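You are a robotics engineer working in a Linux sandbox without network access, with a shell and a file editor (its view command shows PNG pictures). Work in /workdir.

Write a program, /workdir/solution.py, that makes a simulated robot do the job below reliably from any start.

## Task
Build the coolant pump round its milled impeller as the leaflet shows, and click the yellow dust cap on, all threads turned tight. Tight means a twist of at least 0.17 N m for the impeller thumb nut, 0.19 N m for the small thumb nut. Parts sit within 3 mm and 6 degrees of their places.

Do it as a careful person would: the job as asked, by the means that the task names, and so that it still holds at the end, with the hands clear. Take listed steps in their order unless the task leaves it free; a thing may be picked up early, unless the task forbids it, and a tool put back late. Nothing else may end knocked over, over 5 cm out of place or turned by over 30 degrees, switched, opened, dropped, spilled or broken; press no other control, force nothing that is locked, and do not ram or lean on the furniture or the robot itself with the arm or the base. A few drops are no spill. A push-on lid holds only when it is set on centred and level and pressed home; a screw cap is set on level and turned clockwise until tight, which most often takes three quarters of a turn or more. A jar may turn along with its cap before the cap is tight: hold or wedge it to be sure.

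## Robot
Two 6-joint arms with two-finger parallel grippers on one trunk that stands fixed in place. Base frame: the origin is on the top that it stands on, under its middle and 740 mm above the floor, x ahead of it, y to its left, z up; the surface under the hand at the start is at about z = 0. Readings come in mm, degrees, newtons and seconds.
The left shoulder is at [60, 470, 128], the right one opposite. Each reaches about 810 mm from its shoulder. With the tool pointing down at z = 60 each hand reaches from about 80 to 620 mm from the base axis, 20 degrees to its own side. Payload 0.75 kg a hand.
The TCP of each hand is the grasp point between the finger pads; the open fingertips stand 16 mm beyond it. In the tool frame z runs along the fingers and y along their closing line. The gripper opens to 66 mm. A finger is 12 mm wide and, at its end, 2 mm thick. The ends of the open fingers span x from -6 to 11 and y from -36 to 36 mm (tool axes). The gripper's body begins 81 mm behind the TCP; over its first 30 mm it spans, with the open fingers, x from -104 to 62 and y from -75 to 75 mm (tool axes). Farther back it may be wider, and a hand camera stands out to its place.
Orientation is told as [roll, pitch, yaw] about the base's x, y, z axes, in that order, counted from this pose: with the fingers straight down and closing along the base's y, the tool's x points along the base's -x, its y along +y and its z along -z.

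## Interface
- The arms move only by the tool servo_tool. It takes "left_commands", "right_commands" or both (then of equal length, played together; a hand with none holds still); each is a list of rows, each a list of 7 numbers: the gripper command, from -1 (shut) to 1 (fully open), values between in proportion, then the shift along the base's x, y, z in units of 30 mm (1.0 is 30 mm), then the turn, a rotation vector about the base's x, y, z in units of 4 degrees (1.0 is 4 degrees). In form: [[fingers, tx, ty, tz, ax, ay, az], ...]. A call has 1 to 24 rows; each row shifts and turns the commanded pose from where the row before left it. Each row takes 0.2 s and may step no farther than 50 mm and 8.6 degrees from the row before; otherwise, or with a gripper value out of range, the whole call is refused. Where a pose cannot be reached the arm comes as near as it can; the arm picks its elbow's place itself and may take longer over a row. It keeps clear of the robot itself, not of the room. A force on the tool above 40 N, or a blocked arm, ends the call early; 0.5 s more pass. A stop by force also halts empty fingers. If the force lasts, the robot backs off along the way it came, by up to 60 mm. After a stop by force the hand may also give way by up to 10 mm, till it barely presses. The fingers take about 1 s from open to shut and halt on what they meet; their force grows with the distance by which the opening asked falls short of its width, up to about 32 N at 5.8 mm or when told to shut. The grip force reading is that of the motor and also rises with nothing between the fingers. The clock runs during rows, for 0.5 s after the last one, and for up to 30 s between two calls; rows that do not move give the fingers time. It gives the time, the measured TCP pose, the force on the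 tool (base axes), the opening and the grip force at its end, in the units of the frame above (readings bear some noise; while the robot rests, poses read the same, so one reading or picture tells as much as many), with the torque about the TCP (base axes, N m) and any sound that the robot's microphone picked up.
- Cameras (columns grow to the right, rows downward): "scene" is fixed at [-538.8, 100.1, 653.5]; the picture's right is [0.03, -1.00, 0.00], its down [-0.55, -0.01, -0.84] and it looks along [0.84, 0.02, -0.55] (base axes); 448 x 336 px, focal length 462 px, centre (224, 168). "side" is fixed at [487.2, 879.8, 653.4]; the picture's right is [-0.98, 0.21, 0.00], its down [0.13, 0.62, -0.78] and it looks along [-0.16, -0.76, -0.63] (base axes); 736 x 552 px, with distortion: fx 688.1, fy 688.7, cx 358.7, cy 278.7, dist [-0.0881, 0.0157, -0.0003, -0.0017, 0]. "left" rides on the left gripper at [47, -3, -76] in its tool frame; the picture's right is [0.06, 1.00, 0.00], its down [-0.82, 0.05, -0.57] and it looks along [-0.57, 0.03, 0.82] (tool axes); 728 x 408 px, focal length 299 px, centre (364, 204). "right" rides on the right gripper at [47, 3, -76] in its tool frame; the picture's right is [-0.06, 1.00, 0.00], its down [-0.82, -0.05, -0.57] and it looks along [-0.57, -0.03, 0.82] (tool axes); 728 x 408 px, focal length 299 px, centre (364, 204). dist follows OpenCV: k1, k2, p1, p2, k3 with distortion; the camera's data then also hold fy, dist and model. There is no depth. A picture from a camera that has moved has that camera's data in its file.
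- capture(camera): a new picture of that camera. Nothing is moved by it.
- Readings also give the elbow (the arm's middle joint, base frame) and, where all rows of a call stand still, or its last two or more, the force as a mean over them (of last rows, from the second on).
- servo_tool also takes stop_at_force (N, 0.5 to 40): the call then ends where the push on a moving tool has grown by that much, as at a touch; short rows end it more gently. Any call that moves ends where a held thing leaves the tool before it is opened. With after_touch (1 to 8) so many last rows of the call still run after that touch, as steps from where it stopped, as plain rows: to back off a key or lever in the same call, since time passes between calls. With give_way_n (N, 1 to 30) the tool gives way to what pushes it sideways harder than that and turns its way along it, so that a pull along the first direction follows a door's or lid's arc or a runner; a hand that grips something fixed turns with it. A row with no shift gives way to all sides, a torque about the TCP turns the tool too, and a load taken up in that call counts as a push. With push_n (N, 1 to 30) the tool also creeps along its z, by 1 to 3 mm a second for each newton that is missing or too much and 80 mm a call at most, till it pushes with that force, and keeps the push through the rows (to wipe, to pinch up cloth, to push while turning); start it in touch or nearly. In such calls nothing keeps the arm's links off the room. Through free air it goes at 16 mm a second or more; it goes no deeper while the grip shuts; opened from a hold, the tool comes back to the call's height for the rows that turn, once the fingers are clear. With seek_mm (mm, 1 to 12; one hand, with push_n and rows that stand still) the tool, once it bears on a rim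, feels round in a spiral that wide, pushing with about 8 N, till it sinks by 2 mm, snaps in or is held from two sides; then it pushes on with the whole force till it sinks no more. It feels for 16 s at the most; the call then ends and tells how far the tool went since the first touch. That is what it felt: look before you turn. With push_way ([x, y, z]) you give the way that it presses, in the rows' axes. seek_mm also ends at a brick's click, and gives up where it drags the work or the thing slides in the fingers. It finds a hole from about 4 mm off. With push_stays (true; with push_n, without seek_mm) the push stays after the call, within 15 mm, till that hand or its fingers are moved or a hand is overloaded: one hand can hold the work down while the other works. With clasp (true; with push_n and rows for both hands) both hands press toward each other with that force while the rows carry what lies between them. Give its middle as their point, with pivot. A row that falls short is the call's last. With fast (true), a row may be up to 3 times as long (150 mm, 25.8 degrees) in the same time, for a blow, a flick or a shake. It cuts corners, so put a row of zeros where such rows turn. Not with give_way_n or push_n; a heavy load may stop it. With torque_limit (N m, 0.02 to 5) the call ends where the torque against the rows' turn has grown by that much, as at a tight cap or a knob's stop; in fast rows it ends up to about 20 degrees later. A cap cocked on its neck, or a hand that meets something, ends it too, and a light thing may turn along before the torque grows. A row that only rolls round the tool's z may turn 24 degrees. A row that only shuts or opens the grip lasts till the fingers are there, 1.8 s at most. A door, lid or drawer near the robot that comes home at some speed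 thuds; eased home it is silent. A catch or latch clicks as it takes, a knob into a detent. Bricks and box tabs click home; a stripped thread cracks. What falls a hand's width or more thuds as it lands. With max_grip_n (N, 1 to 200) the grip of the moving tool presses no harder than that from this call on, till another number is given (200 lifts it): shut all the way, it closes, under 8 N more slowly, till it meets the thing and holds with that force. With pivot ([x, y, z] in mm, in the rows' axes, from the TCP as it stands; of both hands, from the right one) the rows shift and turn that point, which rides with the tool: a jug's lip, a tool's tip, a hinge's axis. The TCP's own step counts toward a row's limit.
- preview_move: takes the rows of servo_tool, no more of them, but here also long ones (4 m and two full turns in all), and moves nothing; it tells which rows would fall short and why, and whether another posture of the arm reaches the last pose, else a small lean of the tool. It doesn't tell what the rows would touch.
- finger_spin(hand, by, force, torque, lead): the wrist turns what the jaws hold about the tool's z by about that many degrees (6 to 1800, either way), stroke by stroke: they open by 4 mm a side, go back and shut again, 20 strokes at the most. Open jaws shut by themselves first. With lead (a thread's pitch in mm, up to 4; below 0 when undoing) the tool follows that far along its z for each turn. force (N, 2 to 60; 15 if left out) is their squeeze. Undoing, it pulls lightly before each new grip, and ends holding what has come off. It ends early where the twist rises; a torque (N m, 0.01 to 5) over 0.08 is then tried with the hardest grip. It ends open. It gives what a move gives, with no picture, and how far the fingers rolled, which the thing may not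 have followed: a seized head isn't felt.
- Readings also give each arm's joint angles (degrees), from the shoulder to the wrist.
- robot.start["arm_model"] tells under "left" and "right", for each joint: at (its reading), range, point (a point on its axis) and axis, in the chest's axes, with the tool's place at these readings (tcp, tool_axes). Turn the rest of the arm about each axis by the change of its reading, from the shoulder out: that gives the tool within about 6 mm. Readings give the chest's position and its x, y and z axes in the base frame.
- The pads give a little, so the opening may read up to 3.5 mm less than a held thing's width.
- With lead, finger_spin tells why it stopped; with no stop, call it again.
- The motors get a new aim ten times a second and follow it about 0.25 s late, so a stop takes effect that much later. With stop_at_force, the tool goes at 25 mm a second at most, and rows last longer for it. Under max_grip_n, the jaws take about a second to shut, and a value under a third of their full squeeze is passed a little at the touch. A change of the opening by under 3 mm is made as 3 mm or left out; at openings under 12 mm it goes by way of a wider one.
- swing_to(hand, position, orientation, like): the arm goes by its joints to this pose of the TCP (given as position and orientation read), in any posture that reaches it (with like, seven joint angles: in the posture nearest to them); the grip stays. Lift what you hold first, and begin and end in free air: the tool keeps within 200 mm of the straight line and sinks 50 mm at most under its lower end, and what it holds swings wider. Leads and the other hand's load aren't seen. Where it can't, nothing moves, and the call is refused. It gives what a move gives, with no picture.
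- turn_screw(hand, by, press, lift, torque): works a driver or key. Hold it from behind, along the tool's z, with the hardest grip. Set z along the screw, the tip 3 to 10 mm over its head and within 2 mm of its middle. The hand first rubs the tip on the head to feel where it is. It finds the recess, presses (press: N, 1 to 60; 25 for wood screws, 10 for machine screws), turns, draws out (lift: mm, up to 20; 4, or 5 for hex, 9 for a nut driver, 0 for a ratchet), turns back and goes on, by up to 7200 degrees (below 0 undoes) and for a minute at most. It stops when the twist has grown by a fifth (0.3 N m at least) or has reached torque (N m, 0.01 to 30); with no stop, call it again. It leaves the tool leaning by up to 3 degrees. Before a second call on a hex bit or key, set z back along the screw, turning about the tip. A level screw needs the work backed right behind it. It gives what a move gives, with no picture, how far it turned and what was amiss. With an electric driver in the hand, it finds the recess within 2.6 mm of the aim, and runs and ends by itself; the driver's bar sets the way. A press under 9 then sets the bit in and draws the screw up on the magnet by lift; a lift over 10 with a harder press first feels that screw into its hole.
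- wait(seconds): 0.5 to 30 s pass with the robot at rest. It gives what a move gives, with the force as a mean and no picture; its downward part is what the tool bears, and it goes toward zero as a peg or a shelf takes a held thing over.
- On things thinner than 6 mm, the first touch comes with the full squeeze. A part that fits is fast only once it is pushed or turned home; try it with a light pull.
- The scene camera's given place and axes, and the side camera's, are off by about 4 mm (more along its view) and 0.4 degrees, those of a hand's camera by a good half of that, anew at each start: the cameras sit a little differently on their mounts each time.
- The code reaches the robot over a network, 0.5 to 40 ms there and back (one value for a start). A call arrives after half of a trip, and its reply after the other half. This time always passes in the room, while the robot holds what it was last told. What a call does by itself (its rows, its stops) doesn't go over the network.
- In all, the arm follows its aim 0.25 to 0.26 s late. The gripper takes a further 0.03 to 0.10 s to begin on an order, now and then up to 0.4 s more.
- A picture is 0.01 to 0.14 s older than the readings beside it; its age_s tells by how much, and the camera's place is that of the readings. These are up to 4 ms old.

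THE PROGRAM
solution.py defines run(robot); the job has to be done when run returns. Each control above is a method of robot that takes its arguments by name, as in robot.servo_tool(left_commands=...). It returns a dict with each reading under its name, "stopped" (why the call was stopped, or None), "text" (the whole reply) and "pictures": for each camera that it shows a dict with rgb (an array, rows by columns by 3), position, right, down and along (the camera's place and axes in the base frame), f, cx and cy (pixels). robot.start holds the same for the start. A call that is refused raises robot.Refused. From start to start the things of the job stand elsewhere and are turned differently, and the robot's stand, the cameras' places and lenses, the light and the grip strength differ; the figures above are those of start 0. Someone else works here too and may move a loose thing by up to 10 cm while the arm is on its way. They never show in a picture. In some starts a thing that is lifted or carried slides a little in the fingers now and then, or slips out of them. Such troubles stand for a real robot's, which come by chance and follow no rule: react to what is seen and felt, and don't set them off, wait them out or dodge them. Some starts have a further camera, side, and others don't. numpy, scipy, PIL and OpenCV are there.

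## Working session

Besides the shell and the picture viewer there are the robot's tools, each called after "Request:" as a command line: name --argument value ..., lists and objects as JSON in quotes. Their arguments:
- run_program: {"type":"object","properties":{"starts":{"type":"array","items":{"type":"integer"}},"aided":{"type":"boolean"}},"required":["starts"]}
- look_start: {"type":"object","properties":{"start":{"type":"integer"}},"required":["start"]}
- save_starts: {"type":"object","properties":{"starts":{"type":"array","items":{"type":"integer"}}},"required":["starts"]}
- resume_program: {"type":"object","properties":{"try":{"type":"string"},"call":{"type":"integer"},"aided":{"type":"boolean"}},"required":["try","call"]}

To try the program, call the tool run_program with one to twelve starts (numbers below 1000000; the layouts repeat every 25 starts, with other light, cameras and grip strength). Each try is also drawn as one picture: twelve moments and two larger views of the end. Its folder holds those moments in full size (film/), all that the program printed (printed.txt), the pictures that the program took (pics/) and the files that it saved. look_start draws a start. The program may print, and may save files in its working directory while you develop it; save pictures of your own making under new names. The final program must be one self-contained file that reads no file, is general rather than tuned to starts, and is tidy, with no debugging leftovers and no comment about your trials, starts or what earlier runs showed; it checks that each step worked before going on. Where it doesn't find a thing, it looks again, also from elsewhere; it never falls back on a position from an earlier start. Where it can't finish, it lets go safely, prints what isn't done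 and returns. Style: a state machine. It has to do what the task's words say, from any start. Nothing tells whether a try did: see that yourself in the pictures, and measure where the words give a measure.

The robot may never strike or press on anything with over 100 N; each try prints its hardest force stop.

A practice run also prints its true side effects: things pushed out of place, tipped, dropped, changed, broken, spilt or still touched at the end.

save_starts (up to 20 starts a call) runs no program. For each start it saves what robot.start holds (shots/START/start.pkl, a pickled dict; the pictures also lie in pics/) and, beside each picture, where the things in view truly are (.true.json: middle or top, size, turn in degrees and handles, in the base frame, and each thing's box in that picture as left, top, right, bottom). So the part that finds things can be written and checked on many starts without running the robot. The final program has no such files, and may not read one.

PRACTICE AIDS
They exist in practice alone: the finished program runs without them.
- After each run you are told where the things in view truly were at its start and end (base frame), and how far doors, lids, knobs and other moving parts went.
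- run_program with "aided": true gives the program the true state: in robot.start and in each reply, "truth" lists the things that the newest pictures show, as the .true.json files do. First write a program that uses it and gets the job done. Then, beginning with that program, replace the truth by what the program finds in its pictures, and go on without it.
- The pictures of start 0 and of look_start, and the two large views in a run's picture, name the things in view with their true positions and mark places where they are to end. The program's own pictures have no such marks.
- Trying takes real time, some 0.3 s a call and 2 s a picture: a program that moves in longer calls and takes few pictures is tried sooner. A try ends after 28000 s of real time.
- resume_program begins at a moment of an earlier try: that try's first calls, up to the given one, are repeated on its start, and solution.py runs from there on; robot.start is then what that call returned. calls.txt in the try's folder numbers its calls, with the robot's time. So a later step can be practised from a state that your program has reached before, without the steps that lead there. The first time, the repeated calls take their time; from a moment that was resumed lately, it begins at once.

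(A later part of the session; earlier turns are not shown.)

```bash
cd /workdir && cat src/c_parts.py && cat src/d_vision.py
```

```text
# --------------------------------------------------------------------- parts

MOUNTS = {"left": pose([47, -3, -76], rot([-28.08, -26.44, 83.63])),      # the hand cameras in the tool frame
          "right": pose([47, 3, -76], rot([-26.86, -28.51, 90.21]))}
TIP = np.array([3.7, 0.0, 15.5])        # the middle between the fingertips in the tool frame


def finger_points(points, width, side):
    return (np.array(points, float) + [0, width / 2, 0]) * [1, side, 1]


def fingers_shape(width):
    shape = Shape()
    for side in (-1, 1):
        shape.line(*finger_points([(8.5, 2.2, 16), (17.86, 21.7, -30)], width, side), 14)
        shape.line(*finger_points([(8.5, -0.04, 15.6), (-1, -0.14, 15.45)], width, side), 8)
        shape.line(*finger_points([(-1.2, -0.09, 15), (-21.38, 5.57, -40)], width, side), 14)
    return shape


def finger_outlines(width):
    blade = [(8.5, 2.2, 16), (8.6, 0, 15.6), (-1.2, -0.1, 15.4), (-32.4, 8.7, -70), (-32.4, 90, -70), (21.9, 30.2, -50)]
    knee = [(25.5, 14, -40), (25.5, 90, -40), (-32.4, 200, -70), (-32.4, 14, -70)]
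    return [finger_points(points, width, side) for points in (blade, knee) for side in (-1, 1)]


def hand_balls(width):
    """Balls (x, y, z, radius) that fill the hand."""
    balls = [(x, y, -95, 20) for x in (-14, 14) for y in (-57, -28, 0, 28, 57)]
    balls += [(-78, 0, -110, 31), (-45, 0, -115, 22), (48, 0, -86, 17), (0, 0, -135, 35), (0, 0, -175, 35)]
    for z in (14.5, 11, 6, 0, -8, -17, -27, -38, -50, -64):
        back, front, inner, outer = (np.interp(-z, (-15.5, 30, 48), run) for run in
                                     ((-1.2, -17.7, -25), (8.6, 17.9, 25), (0, 4.7, 6.5), (2.2, 21.7, 27)))
        radius = (outer - inner) / 2
        balls += [(x, side * (width / 2 + inner + radius), z, radius) for side in (-1, 1)
                  for x in np.linspace(back + 0.7 * radius, front - 0.7 * radius, 3)]
    return np.array(balls, float)


AXIS = (0, 0)
STUDS, STUD_CIRCLE, STUD_TOP = (90, 210, 330), 53.0, 101.0
HOLES, HOLE_CIRCLE = (150, 270), 52.0
PLATE, SHAFT_TOP = 39.0, 98.7
POCKETS, POCKET_FLOOR = (-25.0, 25.0), 4.0      # where the pins stand in their holder


def rectangle(x, y, z):
    return [(x, y, z), (-x, y, z), (-x, -y, z), (x, -y, z)]


def pedestal_shape():
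    shape = Shape()
    shape.outline(rectangle(62, 64, PLATE), 14)
    shape.outline(rectangle(62, 64, 25), 6, 0.3)
    shape.outline(rectangle(79.5, 66.8, 6), 6, 0.3)
    shape.box(AXIS, 0, 62, 64, 25, PLATE)
    shape.box(AXIS, 0, 79.5, 66.8, 0, 6)
    for angle in HOLES:
        shape.circle(polar(HOLE_CIRCLE, angle), 4.2, PLATE, 10)
    for angle in STUDS:
        shape.wall(polar(STUD_CIRCLE, angle), 2.76, PLATE, STUD_TOP - 1, 8)
        shape.circle(polar(STUD_CIRCLE, angle), 2.0, STUD_TOP - 0.2, 6, 0.7)
    shape.wall(AXIS, 5.9, PLATE, 57, 3)
    shape.circle(AXIS, 5.9, PLATE, 10, 0.5)
    shape.circle(AXIS, 5.9, 57, 10, 0.5)
    shape.wall(AXIS, 5.55, 57, 78, 3, 0.3)
    shape.wall(AXIS, 3.93, 78, SHAFT_TOP - 1, 3)
    shape.circle(AXIS, 3.0, SHAFT_TOP, 8)
    return shape


def ring_shape(radius, bore, foot, top, chamfer, rim=None):
    shape = Shape()
    shape.circle(AXIS, rim or radius, top - chamfer, 28)
    shape.circle(AXIS, bore, top, 16)
    shape.circle(AXIS, bore, foot, 16)
    shape.circle(AXIS, radius, foot + chamfer, 28, 0.5)
    shape.wall(AXIS, radius, foot + chamfer, top - chamfer, 2, bore=bore)
    return shape


def pin_shape():
    shape = Shape()
    shape.wall(AXIS, 3.95, 1, 39, 10)
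    shape.circle(AXIS, 2.85, 40, 10)
    shape.circle(AXIS, 3.95, 1, 12, 0.7)
    return shape


def holder_shape():
    shape = Shape()
    shape.outline(rectangle(45, 18, 20), 10)
    shape.outline(rectangle(45, 18, 0), 6, 0.4)
    shape.box(AXIS, 0, 45, 18, 0, 20)
    for x in POCKETS:
        shape.circle((x, 0), 4.8, 20, 10, 0.3)
    return shape


def impeller_shape():
    shape = Shape()
    shape.circle(AXIS, 28, 2, 36, 0.7)
    shape.circle(AXIS, 10.5, 31, 24)
    shape.outline([polar(5.95, angle, 31) for angle in range(0, 360, 60)], 4)
    shape.wall(AXIS, 28, 0, 2, 0)
    shape.wall(AXIS, 22, 2, 11, 0)
    shape.wall(AXIS, 10.5, 22, 31, 2, 0.5, bore=5)
    shape.wall(AXIS, 10.5, 11, 22, 0)
    return shape


def impeller_nut_shape():
    shape = Shape()
    shape.circle(AXIS, 10.9, 0, 24)
    for radius, foot, top, count in ((10.9, 0, 11.6, 3), (8, 11.6, 17.2, 0), (3, 17.2, 20.4, 0)):
        shape.wall(AXIS, radius, foot, top, count)
        shape.circle(AXIS, radius, top, int(2 * radius) + 4, 0.6)
    return shape


def eared_shape(ears, bore, top):
    """A disc with rounded ears, each given by its angle, reach, half width and hole."""
    shape, radius = Shape(), 38.0
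    for (angle, reach, half, hole), (later, _, later_half, _) in zip(ears, ears[1:] + ears[:1]):
        arc = (angle + np.degrees(np.arcsin(half / radius)),
               angle + (later - angle) % 360 - np.degrees(np.arcsin(later_half / radius)))
        for z, count, weight in ((top, 8, 1.0), (0, 6, 0.4)):
            shape.circle(polar(reach, angle), half, z, count, weight, (angle - 90, angle + 90))
            shape.circle(AXIS, radius, z, 2 + int((arc[1] - arc[0]) / 12), weight, arc)
            for side in (polar(half, angle + 90), polar(half, angle - 90)):
                shape.line(polar(37, angle, z) + side, polar(reach, angle, z) + side, count // 2, weight)
        shape.circle(polar(reach, angle), hole, top, 8)
        shape.wall(polar(reach, angle), half, 0, top, int(top // 12), 0.5, bore=hole)
        shape.box(polar((reach - hole + 35) / 2, angle), angle, (reach - hole - 35) / 2, half, 0, top)
    shape.wall(AXIS, radius, 0, top, int(top // 12), 0.5, bore=bore)
    return shape


def casing_shape():
    ears = [(angle, STUD_CIRCLE, 9.5, 3.5) for angle in STUDS] + [(angle, HOLE_CIRCLE, 9.0, 4.55) for angle in HOLES]
    shape = eared_shape(sorted(ears), 30, 40)
    shape.circle(AXIS, 30, 40, 30)
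    shape.circle(AXIS, 30, 0, 20, 0.4)
    shape.box(polar(60, 30), 30, 22, 7, 13, 27)
    return shape


def cover_shape():
    shape = eared_shape([(angle, STUD_CIRCLE, 9.5, 3.5) for angle in STUDS], 12.75, 8)
    shape.wall(AXIS, 17.5, 8, 37.5, 4, 0.5, bore=12.75)
    shape.circle(AXIS, 17.5, 8, 16, 0.3)
    shape.circle(AXIS, 16.9, 38, 20, 0.5)
    shape.circle(AXIS, 12.75, 38, 20)
    return shape


def cap_shape():
    shape = Shape()
    shape.circle(AXIS, 20.4, 12, 36)
    shape.circle(AXIS, 20.4, 0, 36, 0.6)
    shape.wall(AXIS, 20.4, 0, 12, 2)
    return shape


def underside_shape(bore, collar=None, height=0):
    """What only a fallen part shows: the mouth of its bore, and its collar."""
    shape = Shape()
    shape.circle(AXIS, bore, 0, 12 + int(bore * 1.5))
    if collar:
        shape.circle(AXIS, collar, 0, 16 + int(collar))
    if height:
        shape.circle(AXIS, collar, height, 16, 0.5)
        shape.wall(AXIS, collar, 0, height, 1, bore=bore)
    return shape


def leaflet_shape():
    """The leaflet's board; it stands on its lower edge and faces -y."""
    shape = Shape()
    shape.outline([(210, 0, 0), (-210, 0, 0), (-210, 0, 306), (210, 0, 306)], 16)
    return shape


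TABLE, WHITE, BLACK, YELLOW, GREEN, BLUE = range(6)


class Kind:
    """A kind of part: its looks, its size and where the fingertips take it."""

    def __init__(self, name, shape, colours, radius, height, period=0, width=0, grip_z=0, squeeze=200, weight=0.2,
                 mirrors=False):
        self.name, self.shape, self.colours, self.radius, self.height = name, shape, colours, radius, height
        self.period = period        # the turn after which it looks the same; 0 for a round part
        self.width, self.grip_z, self.squeeze, self.weight = width, grip_z, squeeze, weight
        self.deep = height - grip_z                             # how far the fingertips go past its top
        self.upright, self.lie, self.fallen = self, pose(), []  # a fallen kind is its upright kind at pose lie
        self.rim, self.totter, self.reversible = np.zeros((1, 3)), 0, False
        self.mirrors = mirrors                                  # whether it may take on the table's colour

    def may_fall(self, tilts, grip_z, totter, underside=None, mirrors=False, width=None):
        """Adds the kinds of thing that a round part is when it rests tilted that far; then it may mirror the table.

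        Let go at a tilt of up to totter, it comes to stand again. A part with no underside stands on either end.
        """
        shape = self.shape.joined(underside or Shape())
        self.rim, self.totter, self.reversible = np.vstack([self.rim, shape.points]), totter, not underside
        for tilt in tilts:
            other, axes = copy.copy(self), rot([0, tilt, 0])
            low, high = (self.rim @ axes.T).min(0), (self.rim @ axes.T).max(0)
            other.lie = pose([-(low[0] + high[0]) / 2, 0, -low[2]], axes)
            other.shape = Tipped(shape, other.lie)
            other.radius, other.height = max(high[:2] - low[:2]) / 2, high[2] - low[2]
            other.period = 0 if tilt == 180 else 180 if tilt == 90 and self.reversible else 360
            other.grip_z, other.deep, other.mirrors, other.width = grip_z, 16, mirrors, width or self.width
            self.fallen.append(other)

    @property
    def least_share(self):
        """How much of its edges a close picture has to bear out."""
        return 0.25 if self.mirrors else 0.41

    def balls(self):
        size = min(self.radius, self.height / 2)
        return np.array([(*polar(self.radius - size, angle, z), size) for angle in range(0, 360, 60)
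                         for z in {size, self.height - size}])


SEAL = Kind("shaft seal", ring_shape(13.9, 6.3, 0, 9, 0.55), [BLACK], 14, 9, width=28, grip_z=2.5, squeeze=12)
SPACER = Kind("bronze spacer", ring_shape(10.35, 6.2, 0, 9, 0.65), [YELLOW, WHITE], 10.5, 9, width=21, grip_z=2.5)
PIN = Kind("dowel pin", pin_shape(), [WHITE], 4, 40, width=8, grip_z=26, mirrors=True)
IMPELLER = Kind("impeller", impeller_shape(), [WHITE], 28, 31, 60, width=19.5, grip_z=23, weight=0.5)
IMPELLER_NUT = Kind("impeller thumb nut", impeller_nut_shape(), [BLACK], 11, 21, width=22, grip_z=3.5)
CASING = Kind("casing", casing_shape(), [BLUE], 64, 40, 360, width=8, grip_z=29, weight=3.5)
COVER = Kind("inlet cover", cover_shape(), [WHITE], 62.5, 38, 120, width=35, grip_z=22, weight=2.5)
NUT = Kind("small thumb nut", ring_shape(12.2, 3.2, 5.0, 16, 0.4, 11.9), [YELLOW, WHITE], 12.5, 16,
           width=25, grip_z=7.5)
CAP = Kind("dust cap", cap_shape(), [YELLOW], 20.5, 13, width=41, grip_z=4, squeeze=12)
HOLDER = Kind("dowel holder", holder_shape(), [WHITE], 48, 20, 180)
LOOSE = (SEAL, SPACER, IMPELLER, IMPELLER_NUT, CASING, COVER, NUT, CAP, HOLDER)
SEAL.may_fall([90], 4.5, 30)
SPACER.may_fall([90], 4.5, 30)
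PIN.may_fall([90, 33], 26, 0, mirrors=True)
IMPELLER.may_fall([124], 2, 50, underside_shape(5.6, 28), mirrors=True, width=56)
IMPELLER_NUT.may_fall([90, 120], 5.8, 30, underside_shape(4.2))
NUT.may_fall([46, 90, 180], 10.5, 10, underside_shape(3.3, 7.65, 4.5))
CAP.may_fall([90, 180], 6, 30, underside_shape(17.75))


# -------------------------------------------------------------------- vision

class Picture:
    """One camera picture, with the means to fit shapes to it. Poses here are in the camera's frame."""

    BINS = 8

    def __init__(self, data):
        self.rgb = np.ascontiguousarray(data["rgb"][:, :, :3], np.uint8)
        self.height, self.width = self.rgb.shape[:2]
        self.focal = np.array([data["f"], data.get("fy", data["f"])])
        self.centre = np.array([data["cx"], data["cy"]]) - 0.5
        if data.get("dist") is not None:
            K = np.diag([*self.focal, 1.0])
            K[:2, 2] = self.centre
            self.rgb = cv2.undistort(self.rgb, K, np.array(data["dist"], float))
        axes = np.array([data["right"], data["down"], data["along"]], float).T
        self.camera = pose(data["position"], Rotation.from_matrix(axes).as_matrix())
        self.doubt = (5, 0.5, 0.5)      # how far the table's height and its two tilts may differ as seen from there
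        self.free = np.ones((self.height, self.width), np.uint8)
        lab = cv2.cvtColor(self.rgb.astype(np.float32) / 255, cv2.COLOR_RGB2Lab)
        self.tone = np.dstack([cv2.GaussianBlur(lab[:, :, 0], (0, 0), 0.5),
                               1.5 * cv2.GaussianBlur(lab[:, :, 1:], (0, 0), 0.8)])
        self._edge_maps = self._colours = None

    def project(self, points):
        return points[..., :2] / np.maximum(points[..., 2:], 1.0) * self.focal + self.centre

    def ray(self, pixel):
        return np.r_[(np.asarray(pixel, float) - self.centre) / self.focal, 1.0]

    def on_plane(self, pixel, z):
        """Where the ray of a pixel meets the level plane at height z."""
        ray = self.camera[:3, :3] @ self.ray(pixel)
        return self.camera[:3, 3] + ray * (z - self.camera[2, 3]) / min(ray[2], -1e-3)

    def scale_at(self, points):
        """Pixels a mm at points of the room."""
        return self.focal[0] / np.maximum(carry(inverse(self.camera), points)[..., 2], 60)

    def shows(self, pixels, border=2):
        u, v = np.round(pixels).astype(int).T
        inside = (u >= border) & (v >= border) & (u < self.width - border) & (v < self.height - border)
        return inside & (self.free[np.clip(v, 0, self.height - 1), np.clip(u, 0, self.width - 1)] > 0)

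    @staticmethod
    def sample(image, pixels):
        pixels = np.asarray(pixels, np.float32)
        return cv2.remap(image, pixels[..., 0], pixels[..., 1], cv2.INTER_LINEAR, borderMode=cv2.BORDER_REPLICATE)

    @property
    def colours(self):
        """Each pixel's colour by name, told from how it differs from the wooden table's."""
        if self._colours is None:
            logs = np.log(cv2.GaussianBlur(self.rgb.astype(np.float32), (0, 0), 0.7) + 12)
            tones = logs.mean(2), logs[..., 0] - logs[..., 1], logs[..., 2] - logs[..., 1]
            wood = (tones[0] > 4.1) & (abs(tones[1] - 0.26) < 0.19) & (abs(tones[2] + 0.32) < 0.24) & (self.free > 0)
            light, red, blue = (tone - np.median(tone[wood] if wood.any() else tone) for tone in tones)
            grey = (blue - red > 0.15) | (red < -0.085)
            self._colours = np.select(
                [(red < -0.2) & (blue > 0.42) | (red < -0.3) & (blue > 0.2), (red < -0.27) & (blue > -0.1),
                 (blue < -0.13) & (red < 0.12), grey & (light < -0.4) | (light < -1.0), grey],
                [BLUE, GREEN, YELLOW, BLACK, WHITE], TABLE).astype(np.uint8)
        return self._colours

    def colours_at(self, pixels):
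        """The colours at those pixels that the picture shows."""
        u, v = np.round(pixels[self.shows(pixels, 0)]).astype(int).T
        return self.colours[v, u]

    def visible_edges(self, shape, T, screens=(), clip=True):
        """Edge points of a shape that nothing hides: their numbers, places, pixels, normals and weights."""
        eye = inverse(T)[:3, 3]
        points, tangents, weights = shape.edges(eye)
        seen = carry(T, points)
        pixels = self.project(seen)
        keep = (weights > 0) & (seen[:, 2] > 15) & ~shape.hides(points, eye)
        if clip:
            keep &= self.shows(pixels)
        for other, U in screens:
            back = inverse(U)
            keep &= ~other.hides(carry(back, seen), back[:3, 3], margin=1.0)
        along = self.project(seen + 0.1 * tangents @ T[:3, :3].T) - pixels
        along /= np.maximum(norm(along, axis=1, keepdims=True), 1e-9)
        normals = np.c_[-along[:, 1], along[:, 0]]
        return np.flatnonzero(keep), points[keep], pixels[keep], normals[keep], weights[keep]

    def find_edges(self, pixels, normals, reach):
        """Along each normal, the offset, strength and brightness step of the likeliest edge."""
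        steps = np.arange(-np.ceil(reach) - 1, np.ceil(reach) + 1.01, 0.5)
        line = pixels[:, None] + normals[:, None] * steps[None, :, None]
        side = np.c_[normals[:, 1], -normals[:, 0]][:, None]
        profile = sum(self.sample(self.tone, line + k * side) for k in (-0.8, 0, 0.8)) / 3
        change = profile[:, 2:] - profile[:, :-2]
        slope = norm(change, axis=2)
        before, middle, after = slope[:, :-2], slope[:, 1:-1], slope[:, 2:]
        worth = middle * ((middle >= before) & (middle >= after)) * np.exp(-0.5 * (steps[2:-2] / reach) ** 2)
        rows, best = np.arange(len(pixels)), worth.argmax(1)
        before, middle, after = before[rows, best], middle[rows, best], after[rows, best]
        peak = np.clip((after - before) / np.maximum(2 * middle - before - after, 1e-6), -1, 1)
        offset = steps[2:-2][best] + 0.25 * peak
        strength = np.where(worth[rows, best] > 0, middle, 0)
        return offset, strength, change[rows, best + 1, 0] / np.maximum(middle, 1e-6)

    def fit(self, shape, T, spread, reaches=(4, 2.5, 1.5, 1.5), screens=(), axes=np.eye(3)):
        """Moves a shape from T till its edges lie on the picture's.

        spread is how far it may lie from T: three shifts and three turns, in a frame where it has the given axes.
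        """
        change = block_diag(axes, axes, 1)
        stiffness = change.T @ np.diag(1 / np.r_[spread, 0.25] ** 2) @ change
        prior, glow, result = T, 0.0, Fit(T, 0.0, 0, stiffness[:6, :6])
        for reach in reaches:
            _, points, pixels, normals, weights = self.visible_edges(shape, T, screens)
            if len(points) < 8:
                return Fit(T, 0.0, 0, stiffness[:6, :6])
            offset, strength, brighter = self.find_edges(pixels, normals, reach)
            found = pixels + normals * offset[:, None]
            trust = weights * strength ** 2 / (strength ** 2 + 3.0 ** 2)
            for scale in (reach / 2, reach / 3, reach / 4):
                seen = carry(T, points)
                now = self.project(seen)
                miss = ((found - now) * normals).sum(1) + glow * brighter
                pull = np.c_[normals * self.focal, -((now - self.centre) * normals).sum(1)] / seen[:, 2:] @ T[:3, :3]
                J = np.c_[pull, np.cross(points, pull) * np.pi / 180, -brighter]
                w = trust / (1 + (miss / scale) ** 2) ** 2 / 0.5 ** 2
                H = J.T @ (J * w[:, None]) + stiffness
                step = np.linalg.solve(H, J.T @ (w * miss) - stiffness @ np.r_[step_between(prior, T), glow])
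                T, glow = nudge(T, step), glow + step[6]
            hit = trust * np.exp(-0.5 * (miss / 0.7) ** 2)
            result = Fit(T, hit.sum() / weights.sum(), weights.sum(), np.linalg.inv(np.linalg.inv(H)[:6, :6]))
        return result

    def edge_maps(self):
        """For each direction, how much of an edge runs that way at or near each pixel."""
        if self._edge_maps is None:
            gx, gy = (cv2.Sobel(self.tone, cv2.CV_32F, *d, scale=1 / 8) for d in ((1, 0), (0, 1)))
            xx, xy, yy = (gx * gx).sum(2), (gx * gy).sum(2), (gy * gy).sum(2)
            maps = []
            for a in np.arange(self.BINS) * np.pi / self.BINS:
                c, s = np.float32(np.cos(a)), np.float32(np.sin(a))
                across = np.maximum(c * c * xx + 2 * c * s * xy + s * s * yy, 0)
                clean = np.maximum(across - 3 * (xx + yy - across), 0)
                maps.append(cv2.GaussianBlur(clean / (clean + 3.0 ** 2), (0, 0), 1.0))
            maps = np.array(maps)
            self._edge_maps = np.where(self.free > 0, maps, np.float32(0.15))
        return self._edge_maps

    def slide(self, shape, T, reach, screens=()):
        """Slides a shape in its own x-y plane, by up to reach pixels, to where most edges agree."""
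        _, points, pixels, normals, weights = self.visible_edges(shape, T, screens, clip=False)
        if len(points) < 8:
            return 0.0, T
        maps = self.edge_maps()
        bins = np.round(np.arctan2(normals[:, 1], normals[:, 0]) / np.pi * self.BINS).astype(int) % self.BINS
        reach = int(reach)
        total = np.full((2 * reach + 1, 2 * reach + 1), 0.15 * weights.sum(), np.float32)
        for (u, v), k, weight in zip(np.round(pixels).astype(int) - reach, bins, weights):
            u0, v0 = max(u, 0), max(v, 0)
            u1, v1 = min(u + 2 * reach + 1, self.width), min(v + 2 * reach + 1, self.height)
            if u1 > u0 and v1 > v0:
                total[v0 - v:v1 - v, u0 - u:u1 - u] += weight * (maps[k, v0:v1, u0:u1] - 0.15)
        dv, du = np.unravel_index(total.argmax(), total.shape)
        inside = self.shows(pixels, 0)
        middle = carry(T, points[inside].mean(0) if inside.any() else points.mean(0))
        ray = self.ray(self.project(middle) + (du - reach, dv - reach))
        facing = ray @ T[:3, 2]
        if facing * (middle @ T[:3, 2]) <= 1e-3:
            return 0.0, T
        return float(total.max() / weights.sum()), shifted(T, ray * (middle @ T[:3, 2]) / facing - middle)

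    def search(self, shape, T, spread, reach, turns=(0,), screens=(), tries=3):
        """The best fit of a shape that lies up to reach pixels from T, turned by one of turns."""
        starts = sorted((self.slide(shape, T @ pose(axes=rot_z(turn)), reach, screens) for turn in turns),
                        key=lambda start: -start[0])
        return max((self.fit(shape, U, spread, screens=screens) for _, U in starts[:tries]), key=lambda f: f.worth)


class Fit:
    """A fitted pose, the share and the number of edge points that bear it out, and its sureness."""

    def __init__(self, T, share, count, information):
        self.T, self.share, self.count, self.information = T, share, count, information
        self.worth = share * count / (count + 15)
```

```bash
cd /workdir && cat dev/build.sh && cat dev/ed.py && cat dev/x_dbg.py | head -120 && sed -n '/CHECK dowel pin share 0.74 n 30/,+12p' runs/043_start30036/log.txt | cut -c1-200
```

```text
#!/bin/bash
# build.sh final | build.sh [FROM-checkpoint] [stop-state stop-step]
cd /workdir
if [ "$1" = final ]; then cat src/*.py | grep -v '#dbg' > solution.py
else cat src/*.py dev/x_dbg.py > solution.py; echo "FROM='$1'; STOP_AT=('$2',${3:-0})" >> solution.py; fi
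python3 -c "import ast;ast.parse(open('solution.py').read())"
def sub(f,a,b,n=1):
    f='/workdir/'+f
    s=open(f).read(); assert s.count(a)>=1,(f,a); assert n==0 or s.count(a)==n,(f,a,s.count(a)); open(f,'w').write(s.replace(a,b))


# ---- development harness
import pickle,time,sys
np.set_printoptions(suppress=True,precision=1,linewidth=220)
KINDS={'shaft seal':SEAL,'bronze spacer':SPACER,'milled impeller':IMPELLER,'dowel pin':PIN,'pump casing':CASING,'inlet cover':COVER,'impeller thumb nut':IMPELLER_NUT,'dust cap':CAP,'small thumb nut':NUT,'dowel holder':HOLDER}
class Spy:
    def __init__(s,robot): s.r=robot; s.start=robot.start; s.Refused=robot.Refused; s.truth=robot.start.get('truth'); s.n=0; s.last=robot.start; s.cams=[]
    def __getattr__(s,name):
        f=getattr(s.r,name)
        def g(**k):
            try: r=f(**k)
            except s.Refused as e: s.n+=1; note('REFUSED',name,str(e)[:300]); raise
            s.n+=1; s.last=r
            if r.get('truth'): s.truth=r['truth']
            if sounds(r): note('SOUND',sounds(r))
            return r
        return g
def sounds(r): return [l[:120] for l in r.get('text','').split('\n') if 'sound' in l.lower() or 'heard' in l.lower()]
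JOINTS=[]; SPY=None; LOG=None; CAMS=[]; _print=print
def note(*a,level=0):
    s=f'[{SPY.n}] '+' '.join(f'{x:.2f}' if isinstance(x,float) else str(x) for x in a)
    LOG.write(f'{level} {s}\n'); LOG.flush()
    if level<0: _print(s)
def print(*a): note(*a,level=-1)
def note_sightings(pic,seen):
    note('  sees',', '.join(f'{t.kind.name.split()[0]}-{t.kind.name.split()[-1]}{round(tilt_of(t.kind.lie)) or str()} {t.T[0,3]:.0f},{t.T[1,3]:.0f}{(chr(44)+str(round(t.T[2,3])))*(t.kind.upright is PIN)} {t.likeness:.2f}/{t.scale:.1f}' for t in seen),level=1)
def note_truth(job):
    tr=SPY.truth
    if not tr: return
    p=[t for t in tr if t['name']=='pump pedestal']
    if not p: return
    P=pose([*p[0]['centre'][:2],0],rot_z(p[0]['yaw'])); c=carry(P@job.seat,[0,0,8])
    ts=[t for t in tr if KINDS.get(t['name']) is job.step.kind]
    if ts:
        t=min(ts,key=lambda t:norm(t['centre']-c)); note('   truth',t['name'],carry(inverse(P),t['centre']),t['foot_top_z'],'tilt',t['tilt'],'ped',p[0]['centre'][:2],p[0]['yaw'])
class _P(pickle.Pickler):
    def persistent_id(s,o):
        if isinstance(o,Spy): return ('robot',)
        if isinstance(o,Kind) and o.name!='pedestal': return ('kind',o.name)+(() if o.upright is o else (o.upright.fallen.index(o),))
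        if isinstance(o,Step): return ('step',STEPS.index(o))
        if isinstance(o,type) and globals().get(o.__name__) is o and o.__module__==__name__: return ('class',o.__name__)
class _U(pickle.Unpickler):
    def persistent_load(s,p):
        if p[0]=='robot': return SPY
        if p[0]=='step': return STEPS[p[1]]
        if p[0]=='kind': k=[k for k in globals().values() if isinstance(k,Kind) and k.name==p[1]][0]; return k.fallen[p[2]] if p[2:] else k
        return globals()[p[1]]
def note_state(job,state):
    name=state.__name__
    note('==',name,job.step.kind.name if job.steps else '',f"t={SPY.last.get('time',0):.0f}",level=0)
    if name in ('next_step','recover','align','screw','press','find_pedestal','check','insert','pick','set_down'):
        for v in [a.view for a in job.arms]: v._edge_maps=v._colours=None; v.rgb=v.tone=None
        for a in job.arms: a.reply={k:v for k,v in a.reply.items() if k!='pictures'}
        with open(f'ck_{SPY.n}.pkl','wb') as f: _P(f).dump((SPY.n,SPY.truth,job,name))
    if name==STOP_AT[0] and len(STEPS)-len(job.steps)>=STOP_AT[1]: raise SystemExit
_look=Arm.look
def _logged(arm):
    p=_look(arm); CAMS.append(dict(n=SPY.n,hand=arm.hand,camera=p.camera,mount=arm.mount,width=arm.width,ped=arm.calibration.pedestal(),held=arm.held if arm.load else None,load=arm.load and arm.load.kind.name,truth=SPY.truth,doubt=p.doubt)); return p
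Arm.look=_logged
def run(robot):
    global SPY,LOG
    SPY=Spy(robot); LOG=open('log.txt','w'); t0=time.process_time()
    if globals().get('NOSIDE'): SPY.start=dict(robot.start,pictures={k:v for k,v in robot.start['pictures'].items() if k!='side'})
    try:
        if FROM: SPY.n,SPY.truth,job,name=_U(open(FROM,'rb')).load(); job.__dict__={**dict(turned=0.,fast=False),**job.__dict__}; [a.__dict__.setdefault('snapped',False) for a in job.arms]; job.room.__dict__={**Room(job.arms).__dict__,**job.room.__dict__}; (experiment(job) if 'experiment' in globals() else job.run(getattr(job,name)))
        else: experiment(Job(SPY)) if 'experiment' in globals() else Job(SPY).run()
    except SystemExit: pass
    except Exception:
        import traceback; note(traceback.format_exc()[-900:],level=-1)
    finally: pickle.dump(CAMS,open('cams.pkl','wb')); pickle.dump(JOINTS,open('joints.pkl','wb')); _print('calls',SPY.n,'cpu',round(time.process_time()-t0))
0 [206]  CHECK dowel pin share 0.74 n 30 [ 0.3  0.7 11.6 -1.2  0.1  0. ] seat 0.57 others 0.75
0 [206]    truth dowel pin [  0.  -52.3  46. ] [26.0, 66.0] tilt 0 ped [276.0, 120.0] -135.00
0 [206] == retake dowel pin t=0
3 [206]   route gap 52 ends [51.5 51.8]
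1 [209]   pedestal True share 0.76 n 114 [ 0.   0.3  0.1  0.   0.  -0. ]
1 [217]   load share 0.59 [-0.4  0.6  1.9 -0.2  0.4  0.1] w 6.40
0 [217] == insert dowel pin t=0
1 [218]   lower 3 [-0.6  0.3 13.2] [0.2, -2.7, 13.5]
0 [219]   sought [ 1.8 -1.6  9.5] [-4.0, -5.8, 14.4] ["left joints allow a turn about the tool's z of: [170.0, -170.0]", 'the left tool went since the first touch: [2.3, -1.8, -3.9]']
0 [219] == back_off dowel pin t=223
0 [221] == align dowel pin t=226
1 [221]   overview [ 78.2 101.5  61.   65.   57.8  65.8  70.9  57.6]
3 [221]   route gap 42 ends [39.2 51.3]
```

```bash
cd /workdir && cat src/a_geom.py src/e_arm.py
```

```text
"""Builds the coolant pump with two soft arms, guided by the hand cameras.

Lengths are in mm, angles in degrees, poses are 4 x 4 matrices.
"""
import contextlib
import copy
import itertools
from collections import Counter

import cv2
import numpy as np
from scipy.linalg import block_diag
from scipy.spatial.transform import Rotation

# ------------------------------------------------------------------ geometry

DOWN = np.diag([-1.0, 1.0, -1.0])      # tool axes at roll = pitch = yaw = 0
UP = np.array([0.0, 0.0, 1.0])
norm = np.linalg.norm


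def rot(vector):
    return cv2.Rodrigues(np.radians(np.asarray(vector, float)))[0]


def rot_z(angle):
    return rot([0, 0, angle])


def rotvec(matrix):
    return Rotation.from_matrix(matrix).as_rotvec(degrees=True)


def pose(position=(0, 0, 0), axes=None):
    result = np.eye(4)
    result[:3, 3] = position
    if axes is not None:
        result[:3, :3] = axes
    return result


def inverse(T):
    return pose(-T[:3, :3].T @ T[:3, 3], T[:3, :3].T)


def carry(T, points):
    return np.asarray(points, float) @ T[:3, :3].T + T[:3, 3]


def nudge(T, step):
    """T moved by a shift and a turn that are given in its own axes."""
    return T @ pose(step[:3], rot(step[3:6]))


def step_between(A, B):
    D = inverse(A) @ B
    return np.r_[D[:3, 3], rotvec(D[:3, :3])]


def shifted(T, shift):
    return pose(T[:3, 3] + np.asarray(shift, float), T[:3, :3])


def polar(radius, angle, z=0.0):
    a = np.radians(angle)
    return np.array([radius * np.cos(a), radius * np.sin(a), z])


def bearing(vector):
    return float(np.degrees(np.arctan2(vector[1], vector[0])))


def tilt_of(T):
    return float(np.degrees(np.arccos(np.clip(T[2, 2], -1, 1))))


def righting(axis):
    """The least turn that makes an axis point straight up."""
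    normal = np.cross(axis, UP)
    return rot(normal / max(norm(normal), 1e-9) * np.degrees(np.arctan2(norm(normal), axis[2])))


def level(T):
    return pose(T[:3, 3], righting(T[:3, 2]) @ T[:3, :3])


# ---------------------------------------------------------------------- arms

def spin(axis, angles):
    """Turns about the y (1) or z (2) axis, for an array of angles."""
    i, j = (axis + 1) % 3, (axis + 2) % 3
    a = np.radians(angles)
    R = np.zeros(a.shape + (3, 3))
    R[..., axis, axis] = 1
    R[..., i, i] = R[..., j, j] = np.cos(a)
    R[..., j, i] = np.sin(a)
    R[..., i, j] = -np.sin(a)
    return R


class Linkage:
    """An arm's ideal geometry. Its angles are waist, shoulder, elbow, roll, pitch and twist."""

    def __init__(self, model, chest):
        points = np.array(model["point"], float)
        self.shoulder = points[1] + chest
        upper = points[3] - points[1]
        self.upper = rot([0, -model["at"][1], 0]) @ [np.hypot(*upper[:2]) * np.sign(model["at"][1] + 11.2), 0, upper[2]]
        self.fore, self.hand = norm(points[5] - points[3]), norm(model["tcp"] - points[5])

    def joints(self, angles):
        """The elbow, the wrist and the tool's pose, for one set of angles or many."""
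        a = np.moveaxis(np.asarray(angles, float), -1, 0)
        waist = spin(2, a[0])
        forearm = waist @ spin(1, a[1] + a[2])
        elbow = self.shoulder + waist @ spin(1, a[1]) @ self.upper
        wrist = elbow + self.fore * forearm[..., 2]
        T = np.zeros(a[0].shape + (4, 4))
        T[..., :3, :3] = forearm @ spin(2, a[3]) @ spin(1, a[4]) @ spin(2, a[5])
        T[..., :3, 3], T[..., 3, 3] = wrist + self.hand * T[..., :3, 2], 1
        return elbow, wrist, T

    def forward(self, angles):
        return self.joints(angles)[2]

    def solve(self, T):
        """The angles for one pose or many; out of reach, the arm is stretched toward it."""
        x, y, z = np.moveaxis(T[..., :3, 3] - self.hand * T[..., :3, 2] - self.shoulder, -1, 0)
        span, upper, crook = np.sqrt(x * x + y * y + z * z), norm(self.upper), bearing(self.upper[::-2])
        bend = np.arccos(np.clip((span ** 2 - upper ** 2 - self.fore ** 2) / (2 * upper * self.fore), -1, 1))
        lean = np.arctan2(np.hypot(x, y), z) - np.arctan2(self.fore * np.sin(bend), upper + self.fore * np.cos(bend))
        waist, shoulder, elbow = np.degrees(np.arctan2(y, x)), np.degrees(lean) - crook, np.degrees(bend) + crook
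        R = np.swapaxes(spin(2, waist) @ spin(1, shoulder + elbow), -1, -2) @ T[..., :3, :3]
        wrist = np.degrees([np.arctan2(R[..., 1, 2], R[..., 0, 2]), np.arccos(np.clip(R[..., 2, 2], -1, 1)),
                            np.arctan2(R[..., 2, 1], -R[..., 2, 0])])
        return np.stack([waist, shoulder, elbow, *wrist], -1)


class Calibration:
    """A Kalman filter that learns, from pictures of the pedestal, where it stands and how the arms err.

    For each arm: six offsets of the joints, six of its foot, and six for the coarseness of the present
    readings. Then the pedestal's x, y and turn.
    """

    COARSE = 0.045
    SPREAD = [1.0, 0.5, 0.5, 2.0, 2.0, 4.0] + [1.2, 1.2, 1.0, 0.2, 0.2, 0.2] + [COARSE] * 6
    DRIFT = [0.01] * 6 + [0.03] * 3 + [0.005] * 3 + [0] * 6

    def __init__(self):
        self.state = np.zeros(39)
        self.doubt = np.diag(np.r_[self.SPREAD, self.SPREAD, 50, 50, 20] ** 2)

    def errors(self, arm, state=None):
        part = (self.state if state is None else state)[18 * arm.number:]
        foot = pose(arm.linkage.shoulder)
        return part[:6] + part[12:18], nudge(foot, part[6:12]) @ inverse(foot)

    def pedestal(self, state=None):
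        x, y, turn = (self.state if state is None else state)[36:]
        return pose([x, y, 0], rot_z(turn))

    def forget(self, numbers, values, spreads):
        self.state[numbers] = values
        self.doubt[numbers, :] = self.doubt[:, numbers] = 0
        self.doubt[numbers, numbers] = np.square(spreads)

    def pedestal_anew(self, T):
        self.forget([36, 37, 38], [T[0, 3], T[1, 3], bearing(T[:3, 0])], [50, 50, 20])

    def arm_anew(self, arm):
        self.forget(18 * arm.number + np.arange(18), 0, self.SPREAD)
        arm.calibrated = False

    def pedestal_nudged(self):
        self.doubt[36:, 36:] += np.diag([0.8, 0.8, 0.4]) ** 2

    def joints_moved(self, arm, moved):
        self.forget(18 * arm.number + 12 + np.flatnonzero(moved), 0, self.COARSE)

    def learn(self, arm, fit, gate):
        """Takes in a fit of the pedestal, unless it is too unlikely. Tells whether it did."""
        def miss(state):
            offsets, foot = self.errors(arm, state)
            camera = foot @ arm.linkage.forward(arm.angles + offsets) @ arm.mount
            return step_between(fit.T, inverse(camera) @ self.pedestal(state))

        noise = 2 * np.linalg.inv(fit.information) + np.diag([0.12, 0.12, 0.2, 0.06, 0.06, 0.04]) ** 2
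        doubt = self.doubt + np.diag(np.r_[self.DRIFT, self.DRIFT, 0.05, 0.05, 0.03] ** 2)
        state, J = self.state, np.zeros((6, 39))
        for _ in range(3):
            now = miss(state)
            for i in np.r_[18 * arm.number + np.arange(18), 36:39]:
                J[:, i] = (miss(state + 0.01 * (np.arange(39) == i)) - now) / 0.01
            news, weight = J @ (state - self.state) - now, np.linalg.inv(J @ doubt @ J.T + noise)
            gain = doubt @ J.T @ weight
            state = self.state + gain @ news
        if news @ weight @ news > gate:
            return False
        self.state, self.doubt = state, doubt - gain @ J @ doubt
        self.doubt = (self.doubt + self.doubt.T) / 2
        return True


class Trouble(Exception):
    """A move did not go as it should."""


class NoWay(Trouble):
    """The robot's own body or its joints bar every way to a pose."""


class Arm:
    """One arm. Poses are true ones, as far as the calibration knows; angles are those of the motors.

    A soft joint with friction rests off its aim: by its droop, and by its play times slack, which is
    1 or -1 after it has moved, less after its aim has turned back, and more while it presses on something.
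    """

    FINE = np.array([0.04, 0.08, 0.05, 0.04, 0.04, 0.12])
    LOWEST = np.array([-172, -100, 30, -170, 10, -168])
    HIGHEST = np.array([172, 68, 168, 170, 122, 168])
    OPEN = 66.0

    def __init__(self, robot, hand, calibration):
        self.robot, self.hand, self.calibration = robot, hand, calibration
        self.number = list(MOUNTS).index(hand)
        self.linkage = Linkage(robot.start["arm_model"][hand], np.array(robot.start["chest position"], float))
        self.angles, self.trim = np.zeros(6), np.zeros(6)       # trim is what the model of the droop misses
        self.opening, self.mount, self.calibrated = self.OPEN, MOUNTS[hand], False
        self.load, self.held = None, None       # the thing in the fingers, and its pose in the tool frame
        self.view = None                        # a picture with open fingers, for judging what others would show
        self.snapped = False                    # whether something has been heard to snap home
        self.take_readings(robot.start)
        self.aim, self.adrift = self.angles + self.droop(self.angles), True

    def take_readings(self, reply):
        axes = Rotation.from_euler("xyz", reply[self.hand + "_orientation"], degrees=True).as_matrix() @ DOWN
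        before, self.angles = self.angles, self.linkage.solve(pose(reply[self.hand + "_position"], axes))
        self.calibration.joints_moved(self, np.abs(self.angles - before) > self.FINE)
        self.width, self.reply = reply[self.hand + "_width"], reply
        self.snapped |= any(line.startswith("heard") and "snap" in line for line in reply.get("text", "").splitlines())

    def pose_at(self, angles):
        offsets, foot = self.calibration.errors(self)
        return foot @ self.linkage.forward(angles + offsets)

    def angles_for(self, T):
        offsets, foot = self.calibration.errors(self)
        return self.linkage.solve(inverse(foot) @ T) - offsets

    def allows(self, angles):
        within = ((angles > self.LOWEST) & (angles < self.HIGHEST)).all(-1)
        return within & (angles[..., 2] < 177 + 0.41 * angles[..., 1])

    @property
    def pose(self):
        return self.pose_at(self.angles)

    def miss(self, T, point):
        """The way from a point of the tool to where it is at pose T."""
        return carry(T, point) - carry(self.pose, point)

    @property
    def torque(self):
        """The twist with which the hand's load resists a clockwise turn."""
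        return -float(np.dot(self.reply[self.hand + "_wrist_torque"], self.linkage.forward(self.angles)[:3, 2]))

    @property
    def push(self):
        """The force with which the hand presses down."""
        return self.reply[self.hand + "_ft_force"][2]

    def droop(self, angles):
        elbow, wrist, T = self.linkage.joints(angles)
        elbow, wrist, tool = (norm((point - self.linkage.shoulder)[:2]) for point in (elbow, wrist, T[:3, 3]))
        elbow *= np.sign(angles[1] + bearing(self.linkage.upper[::-2]))
        weight = self.load.kind.weight if self.load else 0
        return np.array([0, -0.0028 * wrist - weight * tool / 2300,
                         -0.00115 * (wrist - elbow) - weight * (tool - elbow) / 4000, 0, -0.06, 0])

    def play(self, angles):
        radius = norm((self.linkage.joints(angles)[1] - self.linkage.shoulder)[:2])
        return np.array([0.12, 0.27 + 0.0019 * radius, 0.46, 0.1, 0.24, 0.16])

    def aim_for(self, angles, slack):
        return angles + self.droop(angles) + self.trim + slack * self.play(angles)

    @property
    def slack(self):
        return (self.aim - self.aim_for(self.angles, 0)) / self.play(self.angles)

    def balls(self, angles, width, load=True):
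        """The middles and radii of balls that fill the arm, the hand and its load, for a list of angles."""
        offsets, foot = self.calibration.errors(self)
        elbow, wrist, T = self.linkage.joints(np.asarray(angles) + offsets)
        hand = hand_balls(width)
        if load and self.load:
            part = self.load.kind.balls()
            hand = np.vstack([hand, np.c_[carry(self.held, part[:, :3]), part[:, 3]]])
        along = np.linspace(0, 1, 6)[:, None]
        middles = np.concatenate([hand[:, :3] @ np.swapaxes(T[:, :3, :3], 1, 2) + T[:, None, :3, 3],
                                  elbow[:, None] * (1 - along) + wrist[:, None] * along], 1)
        return carry(foot, middles), np.r_[hand[:, 3], np.full(6, 38.0)]

    def look(self):
        return self.mounted(Picture(self.robot.capture(camera=self.hand)["pictures"][self.hand]))

    def mounted(self, picture, width=None):
        """Gives a picture of this hand's camera its place, and masks the fingers."""
        picture.camera, picture.doubt = self.pose @ self.mount, (2, 0.4, 0.4) if self.calibrated else (15, 4, 4)
        covered = np.zeros_like(picture.free)
        for outline in finger_outlines(width or self.width):
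            cv2.fillPoly(covered, [np.round(picture.project(carry(inverse(self.mount), outline))).astype(np.int32)], 1)
        picture.free = 1 - cv2.dilate(covered, np.ones((7, 7), np.uint8))
        return picture

    def find_mount(self, picture):
        """Finds from the fingers' outlines how the camera sits on the hand."""
        fit = picture.fit(fingers_shape(self.width), inverse(MOUNTS[self.hand]), (2, 2, 2, 0.25, 0.25, 0.25),
                          reaches=(20, 10, 5, 2.5, 1.5))
        if fit.share > 0.7:
            self.mount = inverse(fit.T)
        return fit.share > 0.7

    def anchor(self):
        """Makes the robot's aim known again after a call that ended early, without moving the arm."""
        if self.adrift:
            aim = self.aim_for(self.angles, 0)
            T = self.linkage.forward(aim)
            orientation = Rotation.from_matrix(T[:3, :3] @ DOWN).as_euler("xyz", degrees=True)
            try:
                reply = self.robot.swing_to(hand=self.hand, position=T[:3, 3].tolist(),
                                            orientation=orientation.tolist(),
                                            like=list(self.reply[self.hand + "_joint angles"]))
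            except self.robot.Refused:
                return
            self.take_readings(reply)
            self.aim, self.adrift = aim, bool(reply["stopped"])

    def rows(self, aims):
        poses = self.linkage.forward(np.array(aims))
        return [[self.opening / 33 - 1, *((B[:3, 3] - A[:3, 3]) / 30).tolist(),
                 *(rotvec(B[:3, :3] @ A[:3, :3].T) / 4).tolist()] for A, B in zip(poses, poses[1:])]

    def reaches(self, path):
        """Asks the robot whether it can go through a list of angles."""
        self.anchor()
        path = np.array([self.angles, *path])[np.unique(np.linspace(0, len(path), 25).round().astype(int))]
        rows = self.rows([self.aim, *(self.aim_for(b, np.sign(b - a)) for a, b in zip(path, path[1:]))])
        text = self.robot.preview_move(**{self.hand + "_commands": rows})["text"]
        if "fall short" in text: note("  preview", text[:260].replace("\n", " "))  #dbg
        return "fall short" not in text

    def send(self, aims, told=np.zeros(6), way=np.zeros(6), **options):
        """Takes the aim through a list of angles, so that the joints move as told, at last in the given way.

        Tells whether the call ran to its end.
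        """
        start = self.angles
        reply = self.robot.servo_tool(**{self.hand + "_commands": self.rows([self.aim, *aims])}, **options)
        self.take_readings(reply)
        self.calibration.joints_moved(self, np.abs(told) > self.FINE)
        if reply["stopped"] or "short by" in reply["text"]:
            note("  stopped:", reply["stopped"] or [l[:400] for l in reply["text"].splitlines() if "short by" in l], level=2 if options else 0)  #dbg
            self.aim, self.adrift = self.angles, True
            self.check_load()
            return False
        JOINTS.append((SPY.n, self.hand, self.aim, aims[-1], start, self.angles, told, self.trim, self.droop(self.angles), self.reply[self.hand + "_ft_force"], len(aims)))  #dbg
        self.aim = aims[-1]
        free = (np.abs(told) > 0.1) & (np.abs(self.angles - start - told) < 0.4 * np.abs(told))
        limit = 0.1 + 0.4 * self.play(self.angles)
        self.trim = np.clip(self.trim + free * (self.aim - self.aim_for(self.angles, way)), -limit, limit)
        self.check_load()
        return True

    def check_load(self):
        left = "held thing left" in (self.reply["stopped"] or "")
        if self.load and (left or self.width < 0.4 * self.load.kind.width):
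            raise Trouble(f"the {self.load.kind.name} has slipped out of the fingers")

    def bridge(self, start, end, shift=46, turn=8):
        """Angles from start to end that lie a row apart at most."""
        step = step_between(*self.linkage.forward(np.array([start, end])))
        return list(np.linspace(start, end, int(max(norm(step[:3]) / shift, norm(step[3:]) / turn)) + 2)[1:])

    def follow(self, path):
        """Takes the joints through a list of angles, making up for the play wherever one turns back."""
        self.anchor()
        path = list(path)
        while path:
            start, slack, reached, aims = self.angles, np.clip(self.slack, -1, 1), self.angles, []
            while path and len(aims) < 20:
                step = path.pop(0) - reached
                moving = np.abs(step) > self.FINE
                slack, reached = np.where(moving, np.sign(step), slack), reached + step * moving
                aims += self.bridge(aims[-1] if aims else self.aim, self.aim_for(reached, slack))
            if not self.send(aims[:24], reached - start, slack):
                return False
        return True

    def sweep(self, stations):
        """A smooth list of angles through the stations, a row apart."""
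        stations = np.array([self.angles, *stations])
        legs = [np.linspace(a, b, 12, endpoint=False) for a, b in zip(stations, stations[1:])]
        fine = np.vstack([*legs, stations[-1]])
        poses = self.linkage.forward(fine)
        shifts = norm(np.diff(poses[:, :3, 3], axis=0), axis=1)
        turns = norm(rotvec(poses[1:, :3, :3] @ np.swapaxes(poses[:-1, :3, :3], 1, 2)), axis=1)
        rows = np.r_[0, np.cumsum(np.maximum(shifts / 40, turns / 7) + 1e-9)]
        marks = np.linspace(0, 1, int(rows[-1]) + 3)
        marks = rows[-1] * np.interp(marks, (0, marks[1], marks[-2], 1), (0, marks[1] / 2, (marks[-2] + 1) / 2, 1))
        return np.array([np.interp(marks[1:], rows, column) for column in fine.T]).T

    def glide(self, T, pace=12.0):
        """Goes to a pose along a straight line, by pace mm a row."""
        start = self.pose
        step = step_between(start, T)
        count = int(max(norm(step[:3]) / pace, norm(step[3:]) / 6)) + 1
        return self.follow([self.angles_for(nudge(start, step * (k + 1) / count)) for k in range(count)])

    def rise(self, height, pace=10.0):
        """Goes straight up till the tool is that high."""
        goal = shifted(self.pose, [0, 0, height - self.pose[2, 3]])
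        for _ in range(3):
            if self.pose[2, 3] < height - 5:
                self.glide(goal, pace)

    def creep(self, step, pace=3.0):
        """Shifts the tool without turning it. Only the waist's play is made up for, so that this
        is exact as long as the tool goes on sinking."""
        self.anchor()
        goal = self.angles_for(shifted(self.pose, step))
        now, then = self.linkage.forward(np.array([self.angles, goal]))[:, :3, 3]
        step, told, slack = then - now, goal - self.angles, self.slack[0]
        if abs(told[0]) > self.FINE[0] and np.sign(told[0]) * slack < 1:
            loose = np.radians((np.sign(told[0]) - slack) * self.play(goal)[0])
            step += np.cross(UP, now - self.linkage.shoulder) * loose
        start, count = self.linkage.forward(self.aim), min(int(norm(step) / pace) + 1, 24)
        return self.send([self.linkage.solve(shifted(start, step * (k + 1) / count)) for k in range(count)],
                         told, np.sign(told))

    def ease(self, slack=0.9):
        """Takes back so much of the aim that the tool no longer presses."""
        self.anchor()
        self.send(self.bridge(self.aim, self.aim_for(self.angles, np.clip(self.slack, -slack, slack)), shift=4))

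    def twist(self, by, pace=23.0, **options):
        """Turns the last joint alone, by pace degrees a row; clockwise from above is positive."""
        self.anchor()
        turn = np.array([0, 0, 0, 0, 0, by])
        aims = np.linspace(self.aim, self.aim + turn, int(abs(by) / pace) + 2)[1:]
        return self.send(aims, turn, np.sign(turn), **options)

    def seek(self, force):
        """Lets the robot feel round for the hole beneath the load, and push it in."""
        self.send([self.aim], push_n=force, seek_mm=3, push_way=[0, 0, -1])
        self.aim, self.adrift = self.aim_for(self.angles, 0), True

    def grip(self, opening, force=200):
        self.opening = float(np.clip(opening, 0, self.OPEN))
        self.send([self.aim], max_grip_n=force)
```

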